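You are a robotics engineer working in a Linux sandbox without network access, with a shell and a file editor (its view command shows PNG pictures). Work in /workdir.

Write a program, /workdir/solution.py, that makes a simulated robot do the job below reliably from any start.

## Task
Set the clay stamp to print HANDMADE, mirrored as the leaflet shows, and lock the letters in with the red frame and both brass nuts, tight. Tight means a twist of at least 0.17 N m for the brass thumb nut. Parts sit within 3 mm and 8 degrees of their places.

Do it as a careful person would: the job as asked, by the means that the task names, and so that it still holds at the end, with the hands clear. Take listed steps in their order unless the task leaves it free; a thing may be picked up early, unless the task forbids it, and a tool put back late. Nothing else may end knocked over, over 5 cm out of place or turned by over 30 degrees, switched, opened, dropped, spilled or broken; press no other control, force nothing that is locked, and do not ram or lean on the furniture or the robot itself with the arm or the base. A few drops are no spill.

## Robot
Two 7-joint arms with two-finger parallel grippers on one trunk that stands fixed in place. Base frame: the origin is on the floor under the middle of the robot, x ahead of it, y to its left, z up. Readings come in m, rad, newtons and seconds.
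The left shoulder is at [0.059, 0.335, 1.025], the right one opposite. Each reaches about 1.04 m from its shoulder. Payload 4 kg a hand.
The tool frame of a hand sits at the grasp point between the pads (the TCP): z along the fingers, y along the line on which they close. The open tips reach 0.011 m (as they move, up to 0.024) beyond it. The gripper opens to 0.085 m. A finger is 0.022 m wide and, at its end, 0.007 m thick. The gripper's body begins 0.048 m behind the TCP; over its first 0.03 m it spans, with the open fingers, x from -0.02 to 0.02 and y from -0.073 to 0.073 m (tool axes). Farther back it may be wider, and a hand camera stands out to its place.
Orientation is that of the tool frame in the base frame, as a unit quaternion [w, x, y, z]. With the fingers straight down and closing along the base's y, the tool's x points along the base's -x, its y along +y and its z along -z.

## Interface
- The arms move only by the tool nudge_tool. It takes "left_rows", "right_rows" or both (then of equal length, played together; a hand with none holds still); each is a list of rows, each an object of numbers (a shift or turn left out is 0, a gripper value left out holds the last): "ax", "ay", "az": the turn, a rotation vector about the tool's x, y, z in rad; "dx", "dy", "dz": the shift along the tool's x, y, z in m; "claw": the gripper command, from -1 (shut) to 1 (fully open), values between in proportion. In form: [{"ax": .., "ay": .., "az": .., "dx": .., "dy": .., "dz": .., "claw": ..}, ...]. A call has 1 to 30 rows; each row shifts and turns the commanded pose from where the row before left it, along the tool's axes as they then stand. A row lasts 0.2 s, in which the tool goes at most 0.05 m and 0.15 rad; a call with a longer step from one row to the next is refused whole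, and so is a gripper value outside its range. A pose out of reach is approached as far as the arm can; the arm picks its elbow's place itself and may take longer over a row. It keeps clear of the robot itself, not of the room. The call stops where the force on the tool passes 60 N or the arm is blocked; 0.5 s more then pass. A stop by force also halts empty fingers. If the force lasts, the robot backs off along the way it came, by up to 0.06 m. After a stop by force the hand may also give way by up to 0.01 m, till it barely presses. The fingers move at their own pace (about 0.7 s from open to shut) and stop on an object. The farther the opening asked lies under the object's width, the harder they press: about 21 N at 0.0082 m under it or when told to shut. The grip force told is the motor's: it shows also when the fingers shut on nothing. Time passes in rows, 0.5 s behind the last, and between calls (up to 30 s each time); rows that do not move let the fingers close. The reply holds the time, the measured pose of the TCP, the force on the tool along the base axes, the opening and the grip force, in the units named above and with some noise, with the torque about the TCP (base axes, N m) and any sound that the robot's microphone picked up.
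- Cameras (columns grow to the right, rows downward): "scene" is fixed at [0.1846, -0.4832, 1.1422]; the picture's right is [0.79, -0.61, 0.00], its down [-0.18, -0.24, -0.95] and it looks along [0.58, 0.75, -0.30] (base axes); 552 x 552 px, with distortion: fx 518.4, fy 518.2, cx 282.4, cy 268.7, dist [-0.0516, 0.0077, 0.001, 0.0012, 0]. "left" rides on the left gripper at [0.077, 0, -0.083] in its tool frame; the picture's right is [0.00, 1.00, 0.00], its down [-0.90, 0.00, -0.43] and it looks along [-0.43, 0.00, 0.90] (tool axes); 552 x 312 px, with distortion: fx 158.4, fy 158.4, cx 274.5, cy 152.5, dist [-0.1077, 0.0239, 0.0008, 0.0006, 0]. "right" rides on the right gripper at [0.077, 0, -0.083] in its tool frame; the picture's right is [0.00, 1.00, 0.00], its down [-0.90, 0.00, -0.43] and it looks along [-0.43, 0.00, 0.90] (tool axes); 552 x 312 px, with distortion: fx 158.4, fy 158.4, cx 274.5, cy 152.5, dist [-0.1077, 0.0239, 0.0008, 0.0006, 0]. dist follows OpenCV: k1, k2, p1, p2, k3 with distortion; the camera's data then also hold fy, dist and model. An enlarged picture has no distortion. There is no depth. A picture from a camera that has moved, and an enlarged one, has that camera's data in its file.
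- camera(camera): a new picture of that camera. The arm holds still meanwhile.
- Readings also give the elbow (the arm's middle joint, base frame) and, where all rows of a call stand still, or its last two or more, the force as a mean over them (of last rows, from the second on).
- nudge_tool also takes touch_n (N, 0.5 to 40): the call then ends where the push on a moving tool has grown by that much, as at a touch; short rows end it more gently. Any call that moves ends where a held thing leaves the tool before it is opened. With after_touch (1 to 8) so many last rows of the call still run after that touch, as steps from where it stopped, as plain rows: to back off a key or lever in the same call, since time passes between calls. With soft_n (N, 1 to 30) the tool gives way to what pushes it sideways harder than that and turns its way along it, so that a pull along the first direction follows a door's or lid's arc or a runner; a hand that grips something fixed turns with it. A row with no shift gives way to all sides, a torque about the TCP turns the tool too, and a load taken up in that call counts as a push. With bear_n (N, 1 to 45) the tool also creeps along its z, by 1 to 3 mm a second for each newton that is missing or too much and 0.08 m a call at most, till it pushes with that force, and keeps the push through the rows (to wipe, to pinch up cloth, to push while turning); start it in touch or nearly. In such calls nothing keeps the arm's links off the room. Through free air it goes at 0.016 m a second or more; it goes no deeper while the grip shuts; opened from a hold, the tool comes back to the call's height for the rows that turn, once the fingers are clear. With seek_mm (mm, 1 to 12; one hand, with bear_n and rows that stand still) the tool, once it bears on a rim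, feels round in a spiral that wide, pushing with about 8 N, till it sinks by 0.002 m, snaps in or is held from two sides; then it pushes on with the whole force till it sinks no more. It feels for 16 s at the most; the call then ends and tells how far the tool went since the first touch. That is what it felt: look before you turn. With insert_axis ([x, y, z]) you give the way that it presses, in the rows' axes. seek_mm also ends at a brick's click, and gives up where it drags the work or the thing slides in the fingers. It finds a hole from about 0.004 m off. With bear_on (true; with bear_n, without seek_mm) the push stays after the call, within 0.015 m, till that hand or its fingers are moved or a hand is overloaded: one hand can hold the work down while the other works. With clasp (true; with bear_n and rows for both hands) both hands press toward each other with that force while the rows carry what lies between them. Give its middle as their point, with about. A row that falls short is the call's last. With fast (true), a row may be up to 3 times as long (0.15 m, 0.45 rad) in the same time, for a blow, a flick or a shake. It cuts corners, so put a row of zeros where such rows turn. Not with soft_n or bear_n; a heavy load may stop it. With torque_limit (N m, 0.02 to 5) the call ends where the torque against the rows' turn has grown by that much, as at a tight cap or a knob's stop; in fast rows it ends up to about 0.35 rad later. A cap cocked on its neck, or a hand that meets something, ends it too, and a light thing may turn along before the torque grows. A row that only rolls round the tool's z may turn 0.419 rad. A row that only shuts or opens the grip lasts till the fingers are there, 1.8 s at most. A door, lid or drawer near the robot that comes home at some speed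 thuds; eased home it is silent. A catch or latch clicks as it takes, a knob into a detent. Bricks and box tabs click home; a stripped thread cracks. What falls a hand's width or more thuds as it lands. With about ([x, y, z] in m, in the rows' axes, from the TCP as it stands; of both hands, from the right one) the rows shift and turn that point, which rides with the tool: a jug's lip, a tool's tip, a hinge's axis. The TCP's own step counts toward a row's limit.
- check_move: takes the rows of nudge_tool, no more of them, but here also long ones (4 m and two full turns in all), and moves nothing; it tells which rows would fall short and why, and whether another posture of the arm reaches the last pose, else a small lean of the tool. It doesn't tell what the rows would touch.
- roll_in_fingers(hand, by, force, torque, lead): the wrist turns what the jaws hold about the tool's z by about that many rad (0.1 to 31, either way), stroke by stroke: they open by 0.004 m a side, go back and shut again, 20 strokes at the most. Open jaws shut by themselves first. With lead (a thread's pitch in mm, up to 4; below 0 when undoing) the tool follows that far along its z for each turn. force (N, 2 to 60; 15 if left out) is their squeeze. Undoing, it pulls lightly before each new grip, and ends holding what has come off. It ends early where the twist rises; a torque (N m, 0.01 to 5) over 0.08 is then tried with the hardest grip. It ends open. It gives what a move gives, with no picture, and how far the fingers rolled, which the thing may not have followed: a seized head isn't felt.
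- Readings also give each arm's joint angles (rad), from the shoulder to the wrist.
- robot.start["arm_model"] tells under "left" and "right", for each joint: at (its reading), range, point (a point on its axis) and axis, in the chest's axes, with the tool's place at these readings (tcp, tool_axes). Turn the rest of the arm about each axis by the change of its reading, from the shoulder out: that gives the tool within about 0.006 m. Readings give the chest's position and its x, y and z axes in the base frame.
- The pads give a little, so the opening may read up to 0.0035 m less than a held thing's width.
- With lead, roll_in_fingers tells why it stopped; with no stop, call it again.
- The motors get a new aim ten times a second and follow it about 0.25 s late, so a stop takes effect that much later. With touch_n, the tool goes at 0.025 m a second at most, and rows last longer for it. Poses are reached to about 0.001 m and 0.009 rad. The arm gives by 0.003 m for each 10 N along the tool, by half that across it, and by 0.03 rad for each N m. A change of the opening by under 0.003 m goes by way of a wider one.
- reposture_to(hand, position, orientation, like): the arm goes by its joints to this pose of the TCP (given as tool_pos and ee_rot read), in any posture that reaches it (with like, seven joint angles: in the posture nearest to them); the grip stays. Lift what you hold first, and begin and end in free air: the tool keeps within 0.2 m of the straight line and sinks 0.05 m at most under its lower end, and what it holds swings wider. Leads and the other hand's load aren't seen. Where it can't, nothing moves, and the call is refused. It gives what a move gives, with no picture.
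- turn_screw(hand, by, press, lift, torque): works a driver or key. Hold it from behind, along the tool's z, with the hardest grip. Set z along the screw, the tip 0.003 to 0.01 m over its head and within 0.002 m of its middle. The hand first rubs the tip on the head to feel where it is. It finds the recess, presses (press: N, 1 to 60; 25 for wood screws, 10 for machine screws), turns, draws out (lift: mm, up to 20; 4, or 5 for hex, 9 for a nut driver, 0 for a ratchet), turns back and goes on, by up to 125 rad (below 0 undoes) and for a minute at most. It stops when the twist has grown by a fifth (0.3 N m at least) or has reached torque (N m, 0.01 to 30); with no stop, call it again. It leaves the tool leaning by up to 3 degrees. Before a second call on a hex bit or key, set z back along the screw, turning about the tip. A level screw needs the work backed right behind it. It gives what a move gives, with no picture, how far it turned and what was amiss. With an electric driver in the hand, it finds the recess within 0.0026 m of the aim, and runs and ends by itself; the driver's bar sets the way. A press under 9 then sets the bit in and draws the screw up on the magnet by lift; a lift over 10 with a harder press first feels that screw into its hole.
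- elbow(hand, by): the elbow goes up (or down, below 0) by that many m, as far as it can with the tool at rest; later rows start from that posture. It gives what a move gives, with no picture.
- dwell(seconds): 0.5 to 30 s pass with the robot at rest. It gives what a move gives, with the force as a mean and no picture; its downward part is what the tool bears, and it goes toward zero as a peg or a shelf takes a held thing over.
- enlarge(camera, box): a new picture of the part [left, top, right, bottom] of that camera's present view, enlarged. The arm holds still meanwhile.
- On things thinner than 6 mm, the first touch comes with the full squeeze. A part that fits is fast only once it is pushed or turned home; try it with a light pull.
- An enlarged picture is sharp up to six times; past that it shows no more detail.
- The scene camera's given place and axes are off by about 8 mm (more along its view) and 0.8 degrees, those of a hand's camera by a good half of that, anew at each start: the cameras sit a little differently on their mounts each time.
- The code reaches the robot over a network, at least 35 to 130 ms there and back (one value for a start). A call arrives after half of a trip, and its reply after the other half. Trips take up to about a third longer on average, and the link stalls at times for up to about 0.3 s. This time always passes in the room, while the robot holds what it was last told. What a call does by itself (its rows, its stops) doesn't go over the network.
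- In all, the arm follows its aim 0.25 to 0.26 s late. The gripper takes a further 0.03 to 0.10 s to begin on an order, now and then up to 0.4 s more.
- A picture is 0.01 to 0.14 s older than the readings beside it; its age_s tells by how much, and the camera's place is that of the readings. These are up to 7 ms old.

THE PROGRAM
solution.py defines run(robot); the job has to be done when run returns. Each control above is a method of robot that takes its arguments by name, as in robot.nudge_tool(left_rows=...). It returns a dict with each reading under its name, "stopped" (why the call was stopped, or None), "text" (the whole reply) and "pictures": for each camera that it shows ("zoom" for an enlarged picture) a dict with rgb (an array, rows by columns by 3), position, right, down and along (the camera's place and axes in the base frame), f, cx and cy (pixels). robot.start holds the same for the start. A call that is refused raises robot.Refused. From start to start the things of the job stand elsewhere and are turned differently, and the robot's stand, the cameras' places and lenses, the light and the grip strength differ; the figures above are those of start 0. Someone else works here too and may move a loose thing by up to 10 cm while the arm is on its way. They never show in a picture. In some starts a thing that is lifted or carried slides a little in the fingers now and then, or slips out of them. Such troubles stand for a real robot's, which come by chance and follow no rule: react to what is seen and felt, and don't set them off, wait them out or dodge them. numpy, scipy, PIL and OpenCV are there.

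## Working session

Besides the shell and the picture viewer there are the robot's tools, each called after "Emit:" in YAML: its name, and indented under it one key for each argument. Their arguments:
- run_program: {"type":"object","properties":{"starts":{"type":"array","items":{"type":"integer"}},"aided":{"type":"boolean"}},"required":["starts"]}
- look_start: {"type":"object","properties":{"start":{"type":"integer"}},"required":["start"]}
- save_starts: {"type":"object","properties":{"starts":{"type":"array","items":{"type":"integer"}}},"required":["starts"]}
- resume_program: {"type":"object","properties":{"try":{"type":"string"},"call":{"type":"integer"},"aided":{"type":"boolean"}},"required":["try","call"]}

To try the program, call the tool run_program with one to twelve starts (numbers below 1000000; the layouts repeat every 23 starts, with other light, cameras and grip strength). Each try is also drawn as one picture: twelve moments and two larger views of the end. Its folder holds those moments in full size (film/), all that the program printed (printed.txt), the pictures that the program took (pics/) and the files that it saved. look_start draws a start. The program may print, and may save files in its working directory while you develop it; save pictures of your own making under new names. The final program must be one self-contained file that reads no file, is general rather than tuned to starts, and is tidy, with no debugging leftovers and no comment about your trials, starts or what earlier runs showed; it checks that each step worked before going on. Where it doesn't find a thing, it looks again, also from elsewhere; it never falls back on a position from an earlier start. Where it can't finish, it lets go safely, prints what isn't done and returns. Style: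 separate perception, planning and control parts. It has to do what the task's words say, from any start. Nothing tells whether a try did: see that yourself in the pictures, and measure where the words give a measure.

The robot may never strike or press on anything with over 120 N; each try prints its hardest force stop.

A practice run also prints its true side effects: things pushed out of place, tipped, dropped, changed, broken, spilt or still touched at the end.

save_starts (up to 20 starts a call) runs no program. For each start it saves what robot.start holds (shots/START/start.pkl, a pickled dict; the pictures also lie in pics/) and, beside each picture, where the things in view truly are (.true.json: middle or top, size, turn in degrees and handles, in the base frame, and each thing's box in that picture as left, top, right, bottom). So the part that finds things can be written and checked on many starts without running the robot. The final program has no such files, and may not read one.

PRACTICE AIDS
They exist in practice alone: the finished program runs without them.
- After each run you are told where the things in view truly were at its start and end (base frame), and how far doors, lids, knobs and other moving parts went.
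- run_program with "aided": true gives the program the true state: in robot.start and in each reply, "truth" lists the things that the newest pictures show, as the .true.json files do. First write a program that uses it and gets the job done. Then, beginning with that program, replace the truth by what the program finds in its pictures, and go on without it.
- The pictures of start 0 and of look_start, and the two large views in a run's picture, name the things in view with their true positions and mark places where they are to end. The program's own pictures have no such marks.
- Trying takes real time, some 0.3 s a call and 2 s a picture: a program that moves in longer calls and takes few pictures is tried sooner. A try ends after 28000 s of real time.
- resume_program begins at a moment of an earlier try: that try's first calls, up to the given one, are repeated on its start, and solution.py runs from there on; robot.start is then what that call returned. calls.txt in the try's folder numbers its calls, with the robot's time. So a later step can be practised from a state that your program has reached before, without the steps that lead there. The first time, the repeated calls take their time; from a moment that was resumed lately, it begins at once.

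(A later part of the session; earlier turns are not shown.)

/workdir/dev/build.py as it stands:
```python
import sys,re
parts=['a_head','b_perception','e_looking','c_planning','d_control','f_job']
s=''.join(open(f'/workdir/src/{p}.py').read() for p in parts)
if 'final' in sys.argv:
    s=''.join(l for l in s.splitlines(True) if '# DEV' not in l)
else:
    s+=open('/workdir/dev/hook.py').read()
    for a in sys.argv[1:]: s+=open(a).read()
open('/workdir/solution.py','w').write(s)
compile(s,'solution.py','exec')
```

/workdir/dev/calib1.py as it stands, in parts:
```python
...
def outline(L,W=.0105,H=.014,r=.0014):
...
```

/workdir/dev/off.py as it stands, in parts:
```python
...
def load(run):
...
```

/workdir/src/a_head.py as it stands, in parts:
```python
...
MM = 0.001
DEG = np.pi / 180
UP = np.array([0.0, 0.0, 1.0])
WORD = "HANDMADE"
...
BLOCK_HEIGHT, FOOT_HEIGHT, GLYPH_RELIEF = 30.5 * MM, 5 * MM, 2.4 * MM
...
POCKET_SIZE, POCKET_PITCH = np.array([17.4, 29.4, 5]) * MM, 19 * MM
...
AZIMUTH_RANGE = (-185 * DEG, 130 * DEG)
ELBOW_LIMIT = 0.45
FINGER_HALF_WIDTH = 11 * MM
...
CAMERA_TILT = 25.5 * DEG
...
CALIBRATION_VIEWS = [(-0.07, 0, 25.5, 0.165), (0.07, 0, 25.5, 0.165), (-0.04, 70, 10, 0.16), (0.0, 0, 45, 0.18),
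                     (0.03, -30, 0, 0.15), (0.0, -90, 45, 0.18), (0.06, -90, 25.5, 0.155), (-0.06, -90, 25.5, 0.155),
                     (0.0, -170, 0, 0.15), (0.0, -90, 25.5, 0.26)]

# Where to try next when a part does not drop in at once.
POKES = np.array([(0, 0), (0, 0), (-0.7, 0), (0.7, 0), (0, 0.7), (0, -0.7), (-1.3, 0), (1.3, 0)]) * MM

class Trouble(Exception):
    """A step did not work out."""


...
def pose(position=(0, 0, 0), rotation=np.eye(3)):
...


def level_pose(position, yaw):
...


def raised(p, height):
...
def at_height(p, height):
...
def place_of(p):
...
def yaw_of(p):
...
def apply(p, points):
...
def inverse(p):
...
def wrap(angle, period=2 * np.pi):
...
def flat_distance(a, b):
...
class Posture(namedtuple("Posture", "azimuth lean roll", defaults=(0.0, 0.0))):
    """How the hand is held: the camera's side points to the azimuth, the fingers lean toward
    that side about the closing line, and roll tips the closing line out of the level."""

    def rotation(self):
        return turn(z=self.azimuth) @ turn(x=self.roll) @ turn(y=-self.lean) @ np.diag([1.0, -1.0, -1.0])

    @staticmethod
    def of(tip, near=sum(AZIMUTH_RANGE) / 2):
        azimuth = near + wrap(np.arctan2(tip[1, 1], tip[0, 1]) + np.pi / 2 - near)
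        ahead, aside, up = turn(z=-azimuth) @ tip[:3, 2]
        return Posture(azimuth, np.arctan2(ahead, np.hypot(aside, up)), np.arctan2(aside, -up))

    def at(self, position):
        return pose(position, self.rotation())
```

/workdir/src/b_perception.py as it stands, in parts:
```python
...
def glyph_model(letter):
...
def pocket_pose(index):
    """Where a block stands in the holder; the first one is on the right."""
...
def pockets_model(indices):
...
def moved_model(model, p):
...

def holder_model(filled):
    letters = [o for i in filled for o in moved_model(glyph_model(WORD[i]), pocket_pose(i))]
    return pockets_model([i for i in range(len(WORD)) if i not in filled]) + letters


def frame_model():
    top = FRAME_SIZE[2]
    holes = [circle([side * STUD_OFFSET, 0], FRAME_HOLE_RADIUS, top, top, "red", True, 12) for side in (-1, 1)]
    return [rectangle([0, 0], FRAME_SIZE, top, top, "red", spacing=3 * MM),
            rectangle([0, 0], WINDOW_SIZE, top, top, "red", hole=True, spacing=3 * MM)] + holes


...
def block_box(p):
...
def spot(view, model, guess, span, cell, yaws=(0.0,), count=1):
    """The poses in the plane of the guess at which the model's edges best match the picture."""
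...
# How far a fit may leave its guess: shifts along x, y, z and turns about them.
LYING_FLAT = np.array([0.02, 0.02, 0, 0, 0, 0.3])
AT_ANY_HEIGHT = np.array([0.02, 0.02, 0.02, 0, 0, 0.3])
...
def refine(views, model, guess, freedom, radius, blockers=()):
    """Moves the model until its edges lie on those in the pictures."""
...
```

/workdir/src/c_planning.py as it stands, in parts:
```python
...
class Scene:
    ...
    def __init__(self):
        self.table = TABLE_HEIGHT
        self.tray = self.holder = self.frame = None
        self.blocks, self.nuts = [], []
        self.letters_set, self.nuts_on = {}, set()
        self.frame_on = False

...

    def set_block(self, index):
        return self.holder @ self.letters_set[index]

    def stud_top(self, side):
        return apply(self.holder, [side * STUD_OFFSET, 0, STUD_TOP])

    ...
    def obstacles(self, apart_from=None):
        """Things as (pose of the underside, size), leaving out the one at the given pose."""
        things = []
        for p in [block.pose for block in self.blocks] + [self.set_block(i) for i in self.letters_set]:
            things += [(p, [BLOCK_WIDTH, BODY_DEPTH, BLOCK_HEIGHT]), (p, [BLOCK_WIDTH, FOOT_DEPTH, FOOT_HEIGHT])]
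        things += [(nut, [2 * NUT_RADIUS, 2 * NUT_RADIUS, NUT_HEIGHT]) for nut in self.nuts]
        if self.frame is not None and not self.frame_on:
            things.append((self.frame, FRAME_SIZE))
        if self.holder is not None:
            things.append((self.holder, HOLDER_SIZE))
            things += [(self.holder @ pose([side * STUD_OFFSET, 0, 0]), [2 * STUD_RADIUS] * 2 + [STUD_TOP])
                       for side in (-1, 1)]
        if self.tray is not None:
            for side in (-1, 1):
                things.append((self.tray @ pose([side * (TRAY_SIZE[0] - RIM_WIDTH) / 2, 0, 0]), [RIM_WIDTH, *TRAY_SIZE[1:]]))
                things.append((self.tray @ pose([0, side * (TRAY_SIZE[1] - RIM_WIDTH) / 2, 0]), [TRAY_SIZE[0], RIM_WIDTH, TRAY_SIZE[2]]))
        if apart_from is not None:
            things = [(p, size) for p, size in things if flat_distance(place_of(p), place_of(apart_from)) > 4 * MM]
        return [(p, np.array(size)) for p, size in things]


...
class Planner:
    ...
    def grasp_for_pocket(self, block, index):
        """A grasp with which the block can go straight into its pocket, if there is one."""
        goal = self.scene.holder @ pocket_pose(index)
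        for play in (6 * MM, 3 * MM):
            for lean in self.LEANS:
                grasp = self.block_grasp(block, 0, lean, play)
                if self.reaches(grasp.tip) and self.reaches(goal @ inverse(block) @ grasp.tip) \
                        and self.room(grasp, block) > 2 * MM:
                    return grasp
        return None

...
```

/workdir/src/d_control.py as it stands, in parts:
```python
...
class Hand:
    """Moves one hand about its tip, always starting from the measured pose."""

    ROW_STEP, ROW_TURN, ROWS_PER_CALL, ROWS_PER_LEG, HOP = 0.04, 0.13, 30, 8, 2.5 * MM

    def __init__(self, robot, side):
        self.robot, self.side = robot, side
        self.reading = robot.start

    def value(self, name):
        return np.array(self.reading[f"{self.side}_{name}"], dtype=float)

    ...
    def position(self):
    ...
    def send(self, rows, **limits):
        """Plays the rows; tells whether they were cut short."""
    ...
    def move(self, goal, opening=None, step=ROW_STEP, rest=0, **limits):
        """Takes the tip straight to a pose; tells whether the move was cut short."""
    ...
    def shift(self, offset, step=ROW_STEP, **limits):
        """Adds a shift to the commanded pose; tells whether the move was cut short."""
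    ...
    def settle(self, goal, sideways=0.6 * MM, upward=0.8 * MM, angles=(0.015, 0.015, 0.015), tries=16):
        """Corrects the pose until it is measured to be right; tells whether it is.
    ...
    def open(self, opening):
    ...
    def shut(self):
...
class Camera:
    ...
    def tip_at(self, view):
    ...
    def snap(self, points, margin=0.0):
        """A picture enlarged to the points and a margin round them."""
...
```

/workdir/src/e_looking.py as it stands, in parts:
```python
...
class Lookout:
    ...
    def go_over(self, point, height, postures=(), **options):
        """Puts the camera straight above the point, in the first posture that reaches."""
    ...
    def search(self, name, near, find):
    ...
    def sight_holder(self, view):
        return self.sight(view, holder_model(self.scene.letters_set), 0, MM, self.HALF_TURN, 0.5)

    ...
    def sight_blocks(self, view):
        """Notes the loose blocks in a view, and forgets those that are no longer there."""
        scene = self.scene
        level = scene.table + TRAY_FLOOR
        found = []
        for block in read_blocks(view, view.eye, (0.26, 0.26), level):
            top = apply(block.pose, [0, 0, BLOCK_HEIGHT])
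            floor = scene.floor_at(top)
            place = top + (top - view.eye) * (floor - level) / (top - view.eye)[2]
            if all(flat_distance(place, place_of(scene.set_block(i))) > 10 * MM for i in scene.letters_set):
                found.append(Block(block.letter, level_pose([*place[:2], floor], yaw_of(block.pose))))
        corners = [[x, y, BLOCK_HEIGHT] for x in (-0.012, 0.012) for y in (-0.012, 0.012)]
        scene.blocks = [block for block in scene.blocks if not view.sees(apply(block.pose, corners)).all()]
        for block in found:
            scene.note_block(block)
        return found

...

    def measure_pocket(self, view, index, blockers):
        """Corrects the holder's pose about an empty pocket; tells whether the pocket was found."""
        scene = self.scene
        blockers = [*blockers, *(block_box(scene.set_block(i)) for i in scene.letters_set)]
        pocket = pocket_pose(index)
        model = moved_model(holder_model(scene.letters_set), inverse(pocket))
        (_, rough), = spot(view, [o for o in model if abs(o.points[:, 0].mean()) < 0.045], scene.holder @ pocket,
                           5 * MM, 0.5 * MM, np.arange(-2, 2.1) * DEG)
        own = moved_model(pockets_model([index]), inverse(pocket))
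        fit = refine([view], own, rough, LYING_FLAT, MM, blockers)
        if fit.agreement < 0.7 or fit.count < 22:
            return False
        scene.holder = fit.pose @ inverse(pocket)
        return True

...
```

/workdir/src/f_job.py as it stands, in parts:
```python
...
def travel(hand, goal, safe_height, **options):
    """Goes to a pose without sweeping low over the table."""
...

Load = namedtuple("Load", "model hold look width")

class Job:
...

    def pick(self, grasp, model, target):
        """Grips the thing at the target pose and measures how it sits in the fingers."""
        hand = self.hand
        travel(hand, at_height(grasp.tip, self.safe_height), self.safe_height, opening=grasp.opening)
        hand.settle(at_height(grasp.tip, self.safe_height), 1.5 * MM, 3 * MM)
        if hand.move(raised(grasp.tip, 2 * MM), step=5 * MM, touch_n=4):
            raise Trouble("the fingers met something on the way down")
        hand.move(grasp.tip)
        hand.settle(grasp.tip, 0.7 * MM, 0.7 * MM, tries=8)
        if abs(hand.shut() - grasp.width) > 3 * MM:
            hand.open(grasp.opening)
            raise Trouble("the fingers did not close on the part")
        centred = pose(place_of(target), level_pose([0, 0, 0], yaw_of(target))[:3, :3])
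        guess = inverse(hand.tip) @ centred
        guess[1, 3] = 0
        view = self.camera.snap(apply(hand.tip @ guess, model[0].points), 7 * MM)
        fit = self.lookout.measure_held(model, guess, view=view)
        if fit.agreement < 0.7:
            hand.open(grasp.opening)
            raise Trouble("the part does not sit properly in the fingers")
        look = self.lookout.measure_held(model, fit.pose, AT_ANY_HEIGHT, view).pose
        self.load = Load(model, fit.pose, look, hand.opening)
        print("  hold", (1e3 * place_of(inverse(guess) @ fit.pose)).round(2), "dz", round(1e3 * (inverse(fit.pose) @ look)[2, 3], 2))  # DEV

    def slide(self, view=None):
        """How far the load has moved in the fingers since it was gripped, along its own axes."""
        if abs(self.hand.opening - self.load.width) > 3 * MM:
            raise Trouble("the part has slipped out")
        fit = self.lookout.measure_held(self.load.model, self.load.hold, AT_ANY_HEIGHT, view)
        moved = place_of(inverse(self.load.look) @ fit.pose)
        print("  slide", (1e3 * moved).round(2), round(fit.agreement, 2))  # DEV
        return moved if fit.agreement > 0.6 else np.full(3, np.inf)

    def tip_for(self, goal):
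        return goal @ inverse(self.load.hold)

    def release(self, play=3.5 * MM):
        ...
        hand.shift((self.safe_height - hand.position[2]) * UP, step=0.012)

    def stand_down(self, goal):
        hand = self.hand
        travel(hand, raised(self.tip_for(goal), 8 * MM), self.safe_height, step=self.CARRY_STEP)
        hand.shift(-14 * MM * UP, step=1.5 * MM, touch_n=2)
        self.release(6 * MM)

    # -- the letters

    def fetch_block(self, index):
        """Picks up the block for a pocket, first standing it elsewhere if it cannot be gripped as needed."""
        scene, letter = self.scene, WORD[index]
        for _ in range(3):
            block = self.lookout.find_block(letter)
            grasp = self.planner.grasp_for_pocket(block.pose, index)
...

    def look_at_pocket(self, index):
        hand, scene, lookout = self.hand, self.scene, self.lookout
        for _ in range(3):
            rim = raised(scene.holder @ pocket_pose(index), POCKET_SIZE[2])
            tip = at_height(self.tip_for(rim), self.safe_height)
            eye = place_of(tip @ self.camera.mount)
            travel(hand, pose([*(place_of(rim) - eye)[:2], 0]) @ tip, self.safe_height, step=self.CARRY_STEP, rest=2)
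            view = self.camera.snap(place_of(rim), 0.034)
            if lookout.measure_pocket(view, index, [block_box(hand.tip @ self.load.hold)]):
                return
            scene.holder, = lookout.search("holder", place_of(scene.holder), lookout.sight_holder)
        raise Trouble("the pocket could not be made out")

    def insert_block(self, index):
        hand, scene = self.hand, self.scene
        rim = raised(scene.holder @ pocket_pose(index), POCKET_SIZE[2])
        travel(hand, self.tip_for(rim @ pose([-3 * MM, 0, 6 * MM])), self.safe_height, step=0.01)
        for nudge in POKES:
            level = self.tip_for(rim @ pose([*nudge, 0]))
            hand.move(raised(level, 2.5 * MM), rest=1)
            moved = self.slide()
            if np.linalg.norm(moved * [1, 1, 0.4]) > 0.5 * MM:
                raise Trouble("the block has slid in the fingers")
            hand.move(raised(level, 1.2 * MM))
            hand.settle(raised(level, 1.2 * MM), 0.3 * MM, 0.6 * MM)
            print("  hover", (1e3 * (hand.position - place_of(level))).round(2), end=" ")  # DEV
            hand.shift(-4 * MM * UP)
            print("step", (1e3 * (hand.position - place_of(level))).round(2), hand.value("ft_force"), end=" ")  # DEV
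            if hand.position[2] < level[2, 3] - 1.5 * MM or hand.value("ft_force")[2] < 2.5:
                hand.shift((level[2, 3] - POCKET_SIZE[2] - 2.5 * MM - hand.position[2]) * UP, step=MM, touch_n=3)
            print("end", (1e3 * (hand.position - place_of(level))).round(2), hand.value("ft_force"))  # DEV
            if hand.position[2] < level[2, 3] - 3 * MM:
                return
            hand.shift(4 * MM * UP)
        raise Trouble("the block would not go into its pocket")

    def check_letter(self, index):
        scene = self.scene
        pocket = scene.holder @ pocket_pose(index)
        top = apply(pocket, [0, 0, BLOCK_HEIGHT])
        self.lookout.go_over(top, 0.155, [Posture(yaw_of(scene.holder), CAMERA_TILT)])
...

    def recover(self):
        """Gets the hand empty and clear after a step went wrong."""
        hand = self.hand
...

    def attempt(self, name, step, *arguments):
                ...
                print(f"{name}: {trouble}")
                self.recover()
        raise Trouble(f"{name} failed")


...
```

View /workdir/pics/m1.png

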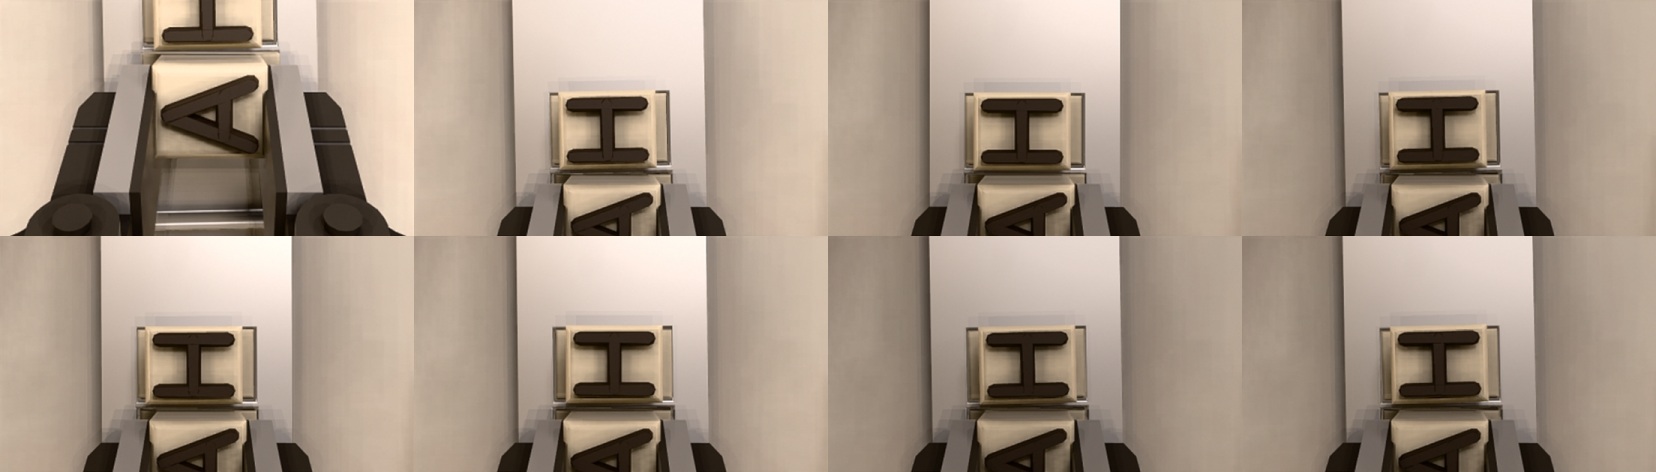

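```bash
cd /workdir; python3 - <<'E'
def sub(p,a,b,c=None):
    s=open(p).read()
    if c is None:
        assert s.count(a)==1,(p,a,s.count(a)); s=s.replace(a,b)
    else:
        i=s.index(a); j=s.index(b,i) if b else len(s); s=s[:i]+c+s[j:]
    open(p,'w').write(s)
H,P,C,D,L,J=[f'src/{n}.py' for n in 'a_head b_perception c_planning d_control e_looking f_job'.split()]
sub(H,'# Where to try next','\nclass Trouble','')
sub(H,"(0.0, -90, 45, 0.18)","(0.04, -75, 40, 0.18)")
sub(H,"ELBOW_LIMIT = 0.45","ELBOW_LIMIT = 0.44")
sub(P,'def holder_model','def frame_model','''def holder_model(filled, indices=range(len(WORD))):
    """The holder's pockets, of which so many hold their letter."""
    letters = [o for i in indices if i < filled for o in moved_model(glyph_model(WORD[i]), pocket_pose(i))]
    return letters + pockets_model([i for i in indices if i >= filled])


''')
sub(P,'LYING_FLAT = np.array([0.02, 0.02, 0, 0, 0, 0.3])','UNTURNED = np.array([0.02, 0.02, 0, 0, 0, 0])\nLYING_FLAT = np.array([0.02, 0.02, 0, 0, 0, 0.3])')
sub(C,"self.letters_set, self.nuts_on = {}, set()","self.filled, self.nuts_on = 0, set()")
sub(C,'    def set_block','    def stud_top','''    def pocket(self, index):
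        return self.holder @ pocket_pose(index)

    def set_blocks(self):
        return [self.pocket(index) for index in range(self.filled)]

''')
sub(C,"[self.set_block(i) for i in self.letters_set]","self.set_blocks()")
sub(C,"goal = self.scene.holder @ pocket_pose(index)","goal = self.scene.pocket(index)")
sub(D,"0.04, 0.13, 30, 8, 2.5 * MM","0.04, 0.13, 30, 5, 2.5 * MM")
sub(D,'    @staticmethod\n    def claw','''    def lower(self, height, step=2 * MM, touch=3):
        """Goes down until the tip is at the height or something is touched; tells which."""
        return self.shift((height - self.position[2]) * UP, step=step, touch_n=touch)

    def seek(self, width=3, force=6):
        """Presses down and feels round in a spiral for the way in; tells whether it was found."""
        down = [float(v) for v in self.tip[:3, :3].T @ -UP]
        self.send([{"dx": 0.0}] * 3, bear_n=force, seek_mm=width, insert_axis=down)
        print("  seek", self.reading["stopped"][29:75], self.reading.get("the left tool went since the first touch"))  # DEV
        return "sank" in str(self.reading["stopped"])

    @staticmethod
    def claw''')
sub(L,"holder_model(self.scene.letters_set), 0, MM","holder_model(self.scene.filled), 0, MM")
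sub(L,"if all(flat_distance(place, place_of(scene.set_block(i))) > 10 * MM for i in scene.letters_set):","if all(flat_distance(place, place_of(p)) > 10 * MM for p in scene.set_blocks()):")
sub(L,'    def measure_pocket',None,'''    def measure_holder(self, view, index, blockers):
        """Corrects the holder's pose by the neighbours of a pocket; tells whether they were found."""
        scene = self.scene
        into = inverse(pocket_pose(index))
        neighbours = [i for i in range(len(WORD)) if 0 < abs(i - index) <= 2]
        model = moved_model(holder_model(scene.filled, neighbours), into)
        (_, rough), = spot(view, model, scene.pocket(index), 6 * MM, 0.5 * MM, np.arange(-3, 3.1) * DEG)
        fit = refine([view], model, rough, LYING_FLAT, 1.2 * MM, blockers)
        print("  holder", (1e3 * place_of(inverse(scene.pocket(index)) @ fit.pose))[:2].round(1), round(fit.agreement, 2), fit.count)  # DEV
        if fit.agreement > 0.55 and fit.count > 20:
            scene.holder = fit.pose @ into
        return fit.agreement > 0.55 and fit.count > 20

    def measure_pocket(self, view, index, blockers):
        """Corrects the holder's pose by its first empty pocket; tells whether that was found."""
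        scene = self.scene
        blockers = [*blockers, *map(block_box, scene.set_blocks())]
        model = moved_model(holder_model(index, range(max(index - 2, 0), index + 1)), inverse(pocket_pose(index)))
        (score, rough), = spot(view, model, scene.pocket(index), 6 * MM, 0.5 * MM, np.arange(-3, 3.1) * DEG)
        fit = refine([view], model[-1:], rough, LYING_FLAT, MM, blockers)
        before = refine([view], model[-1:], fit.pose @ pose([POCKET_PITCH, 0, 0]), UNTURNED, MM, blockers)
        print("  pocket", (1e3 * place_of(inverse(scene.pocket(index)) @ fit.pose))[:2].round(1), round(score, 2), round(fit.agreement, 2), fit.count, round(before.agreement, 2))  # DEV
        if score < 0.45 or fit.agreement < 0.7 or fit.count < 22 or (index == 0 and before.agreement > 0.7):
            return False
        scene.holder = fit.pose @ inverse(pocket_pose(index))
        return True

    def letter_sits(self, index):
        """Whether the right letter stands squarely in the pocket."""
        scene, model = self.scene, glyph_model(WORD[index])
        top = apply(scene.pocket(index), [0, 0, BLOCK_HEIGHT])
        self.go_over(top, 0.155, [Posture(yaw_of(scene.holder), CAMERA_TILT)], opening=0.05)
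        view = self.camera.snap(top, 0.036)
        if not self.measure_holder(view, index, [block_box(scene.pocket(index))]):
            return False
        (_, rough), = spot(view, model, scene.pocket(index), 4 * MM, 0.4 * MM)
        fit = refine([view], model, rough, LYING_FLAT, MM)
        off = inverse(scene.pocket(index)) @ fit.pose
        print("  sits", (1e3 * place_of(off))[:2].round(2), round(yaw_of(off) / DEG, 1), round(fit.agreement, 2))  # DEV
        return fit.agreement > 0.7 and np.abs(place_of(off)).max() < 2 * MM and abs(yaw_of(off)) < 6 * DEG

    def measure_held(self, model, hold):
        """The fit of a thing between the pads, with its pose given in the tip's frame."""
        points = np.concatenate([outline.points for outline in model])
        view = self.camera.snap(apply(self.hand.tip @ hold, points), 7 * MM)
        tip = self.camera.tip_at(view)
        (_, rough), = spot(view, model, tip @ hold, 6 * MM, 0.4 * MM)
        fit = refine([view], model, rough, UNTURNED, MM)
        return fit._replace(pose=inverse(tip) @ fit.pose)
''')
sub(J,'Load = namedtuple("Load", "model hold look width")','Load = namedtuple("Load", "model hold width")')
sub(J,'    def pick(','    def tip_for','''    def pick(self, grasp, model, target):
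        """Grips the thing at the target pose and measures how it sits in the fingers."""
        hand = self.hand
        travel(hand, at_height(grasp.tip, self.safe_height), self.safe_height, opening=grasp.opening)
        if hand.move(raised(grasp.tip, 2 * MM), step=5 * MM, touch_n=4):
            raise Trouble("the fingers met something on the way down")
        hand.move(grasp.tip)
        hand.settle(grasp.tip, 0.8 * MM, MM, tries=6)
        if abs(hand.shut() - grasp.width) > 3 * MM:
            hand.open(grasp.opening)
            raise Trouble("the fingers did not close on the part")
        squared = yaw_of(target) + wrap(Posture.of(hand.tip).azimuth - yaw_of(target), np.pi / 2)
        guess = inverse(hand.tip) @ level_pose(place_of(target), squared)
        guess[1, 3] = 0
        fit = self.lookout.measure_held(model, guess)
        print("  hold", (1e3 * place_of(inverse(guess) @ fit.pose))[:2].round(2), round(fit.agreement, 2), hand.opening)  # DEV
        if fit.agreement < 0.6:
            hand.open(grasp.opening)
            raise Trouble("the part does not sit properly in the fingers")
        self.load = Load(model, fit.pose, hand.opening)

    def check_grip(self):
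        if abs(self.hand.opening - self.load.width) > 3 * MM:
            raise Trouble("the part has slipped out")

    def check_hold(self, tolerance):
        """Makes sure that the load still sits about where it was gripped, and notes just where."""
        self.check_grip()
        fit = self.lookout.measure_held(self.load.model, self.load.hold)
        print("  slide", (1e3 * place_of(inverse(self.load.hold) @ fit.pose))[:2].round(2), round(fit.agreement, 2), self.hand.opening)  # DEV
        if fit.agreement < 0.5 or np.linalg.norm(place_of(fit.pose) - place_of(self.load.hold)) > tolerance:
            raise Trouble("the part has slid in the fingers")
        self.load = self.load._replace(hold=fit.pose)

''')
sub(J,'    def stand_down','    # -- the letters','''    def carry(self, goal, **options):
        travel(self.hand, goal, self.safe_height, step=self.CARRY_STEP, **options)
        self.check_grip()

    def stand_down(self, goal):
        tip = self.tip_for(goal)
        self.carry(at_height(tip, self.safe_height))
        self.hand.lower(tip[2, 3] - 8 * MM, step=3 * MM)
        self.release(6 * MM)

''')
sub(J,'    def look_at_pocket','    def recover','''    def look_at_pocket(self, index):
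        hand, scene, lookout = self.hand, self.scene, self.lookout
        for _ in range(3):
            rim = raised(scene.pocket(index), POCKET_SIZE[2])
            tip = at_height(self.tip_for(rim), self.safe_height)
            eye = place_of(tip @ self.camera.mount)
            self.carry(pose([*(place_of(rim) - eye)[:2], 0]) @ tip, rest=2)
            view = self.camera.snap(place_of(rim), 0.034)
            if lookout.measure_pocket(view, index, [block_box(hand.tip @ self.load.hold)]):
                return
            scene.holder, = lookout.search("holder", place_of(scene.holder), lookout.sight_holder)
        raise Trouble("the pocket could not be made out")

    def insert_block(self, index):
        hand, rim = self.hand, raised(self.scene.pocket(index), POCKET_SIZE[2])
        self.check_hold(2 * MM)
        beside = self.tip_for(rim @ pose([-3 * MM, 0, 9 * MM]))
        self.carry(at_height(beside, self.safe_height))
        if hand.move(beside, step=5 * MM, touch_n=4):
            raise Trouble("the block met something on the way down")
        self.check_hold(2 * MM)
        level = self.tip_for(rim)
        hand.move(raised(level, 6 * MM))
        hand.settle(raised(level, 6 * MM), 0.5 * MM, MM, tries=4)
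        hand.lower(level[2, 3] - POCKET_SIZE[2] - 4 * MM)
        print("  down", (1e3 * place_of(inverse(rim) @ hand.tip @ self.load.hold)).round(1))  # DEV
        if hand.position[2] > level[2, 3] - POCKET_SIZE[2] and not hand.seek():
            raise Trouble("the block would not go into its pocket")
        print("  end", (1e3 * place_of(inverse(rim) @ hand.tip @ self.load.hold)).round(1))  # DEV

    def set_letter(self, index):
        self.fetch_block(index)
        self.look_at_pocket(index)
        self.insert_block(index)
        self.release()
        if not self.lookout.letter_sits(index):
            raise Trouble("the block does not sit in its pocket")
        self.scene.filled = index + 1

''')
sub(J,"""                self.recover()
""","""                raise  # DEV
                self.recover()
""")
E
sed -i 's/^                raise  # DEV$/                if "slipped" in str(trouble) or "sit" in str(trouble): self.lookout.wide_view(self.hand.position[:2]); raise  # DEV/' src/f_job.py
python3 dev/build.py
```

```text
(no output)
```

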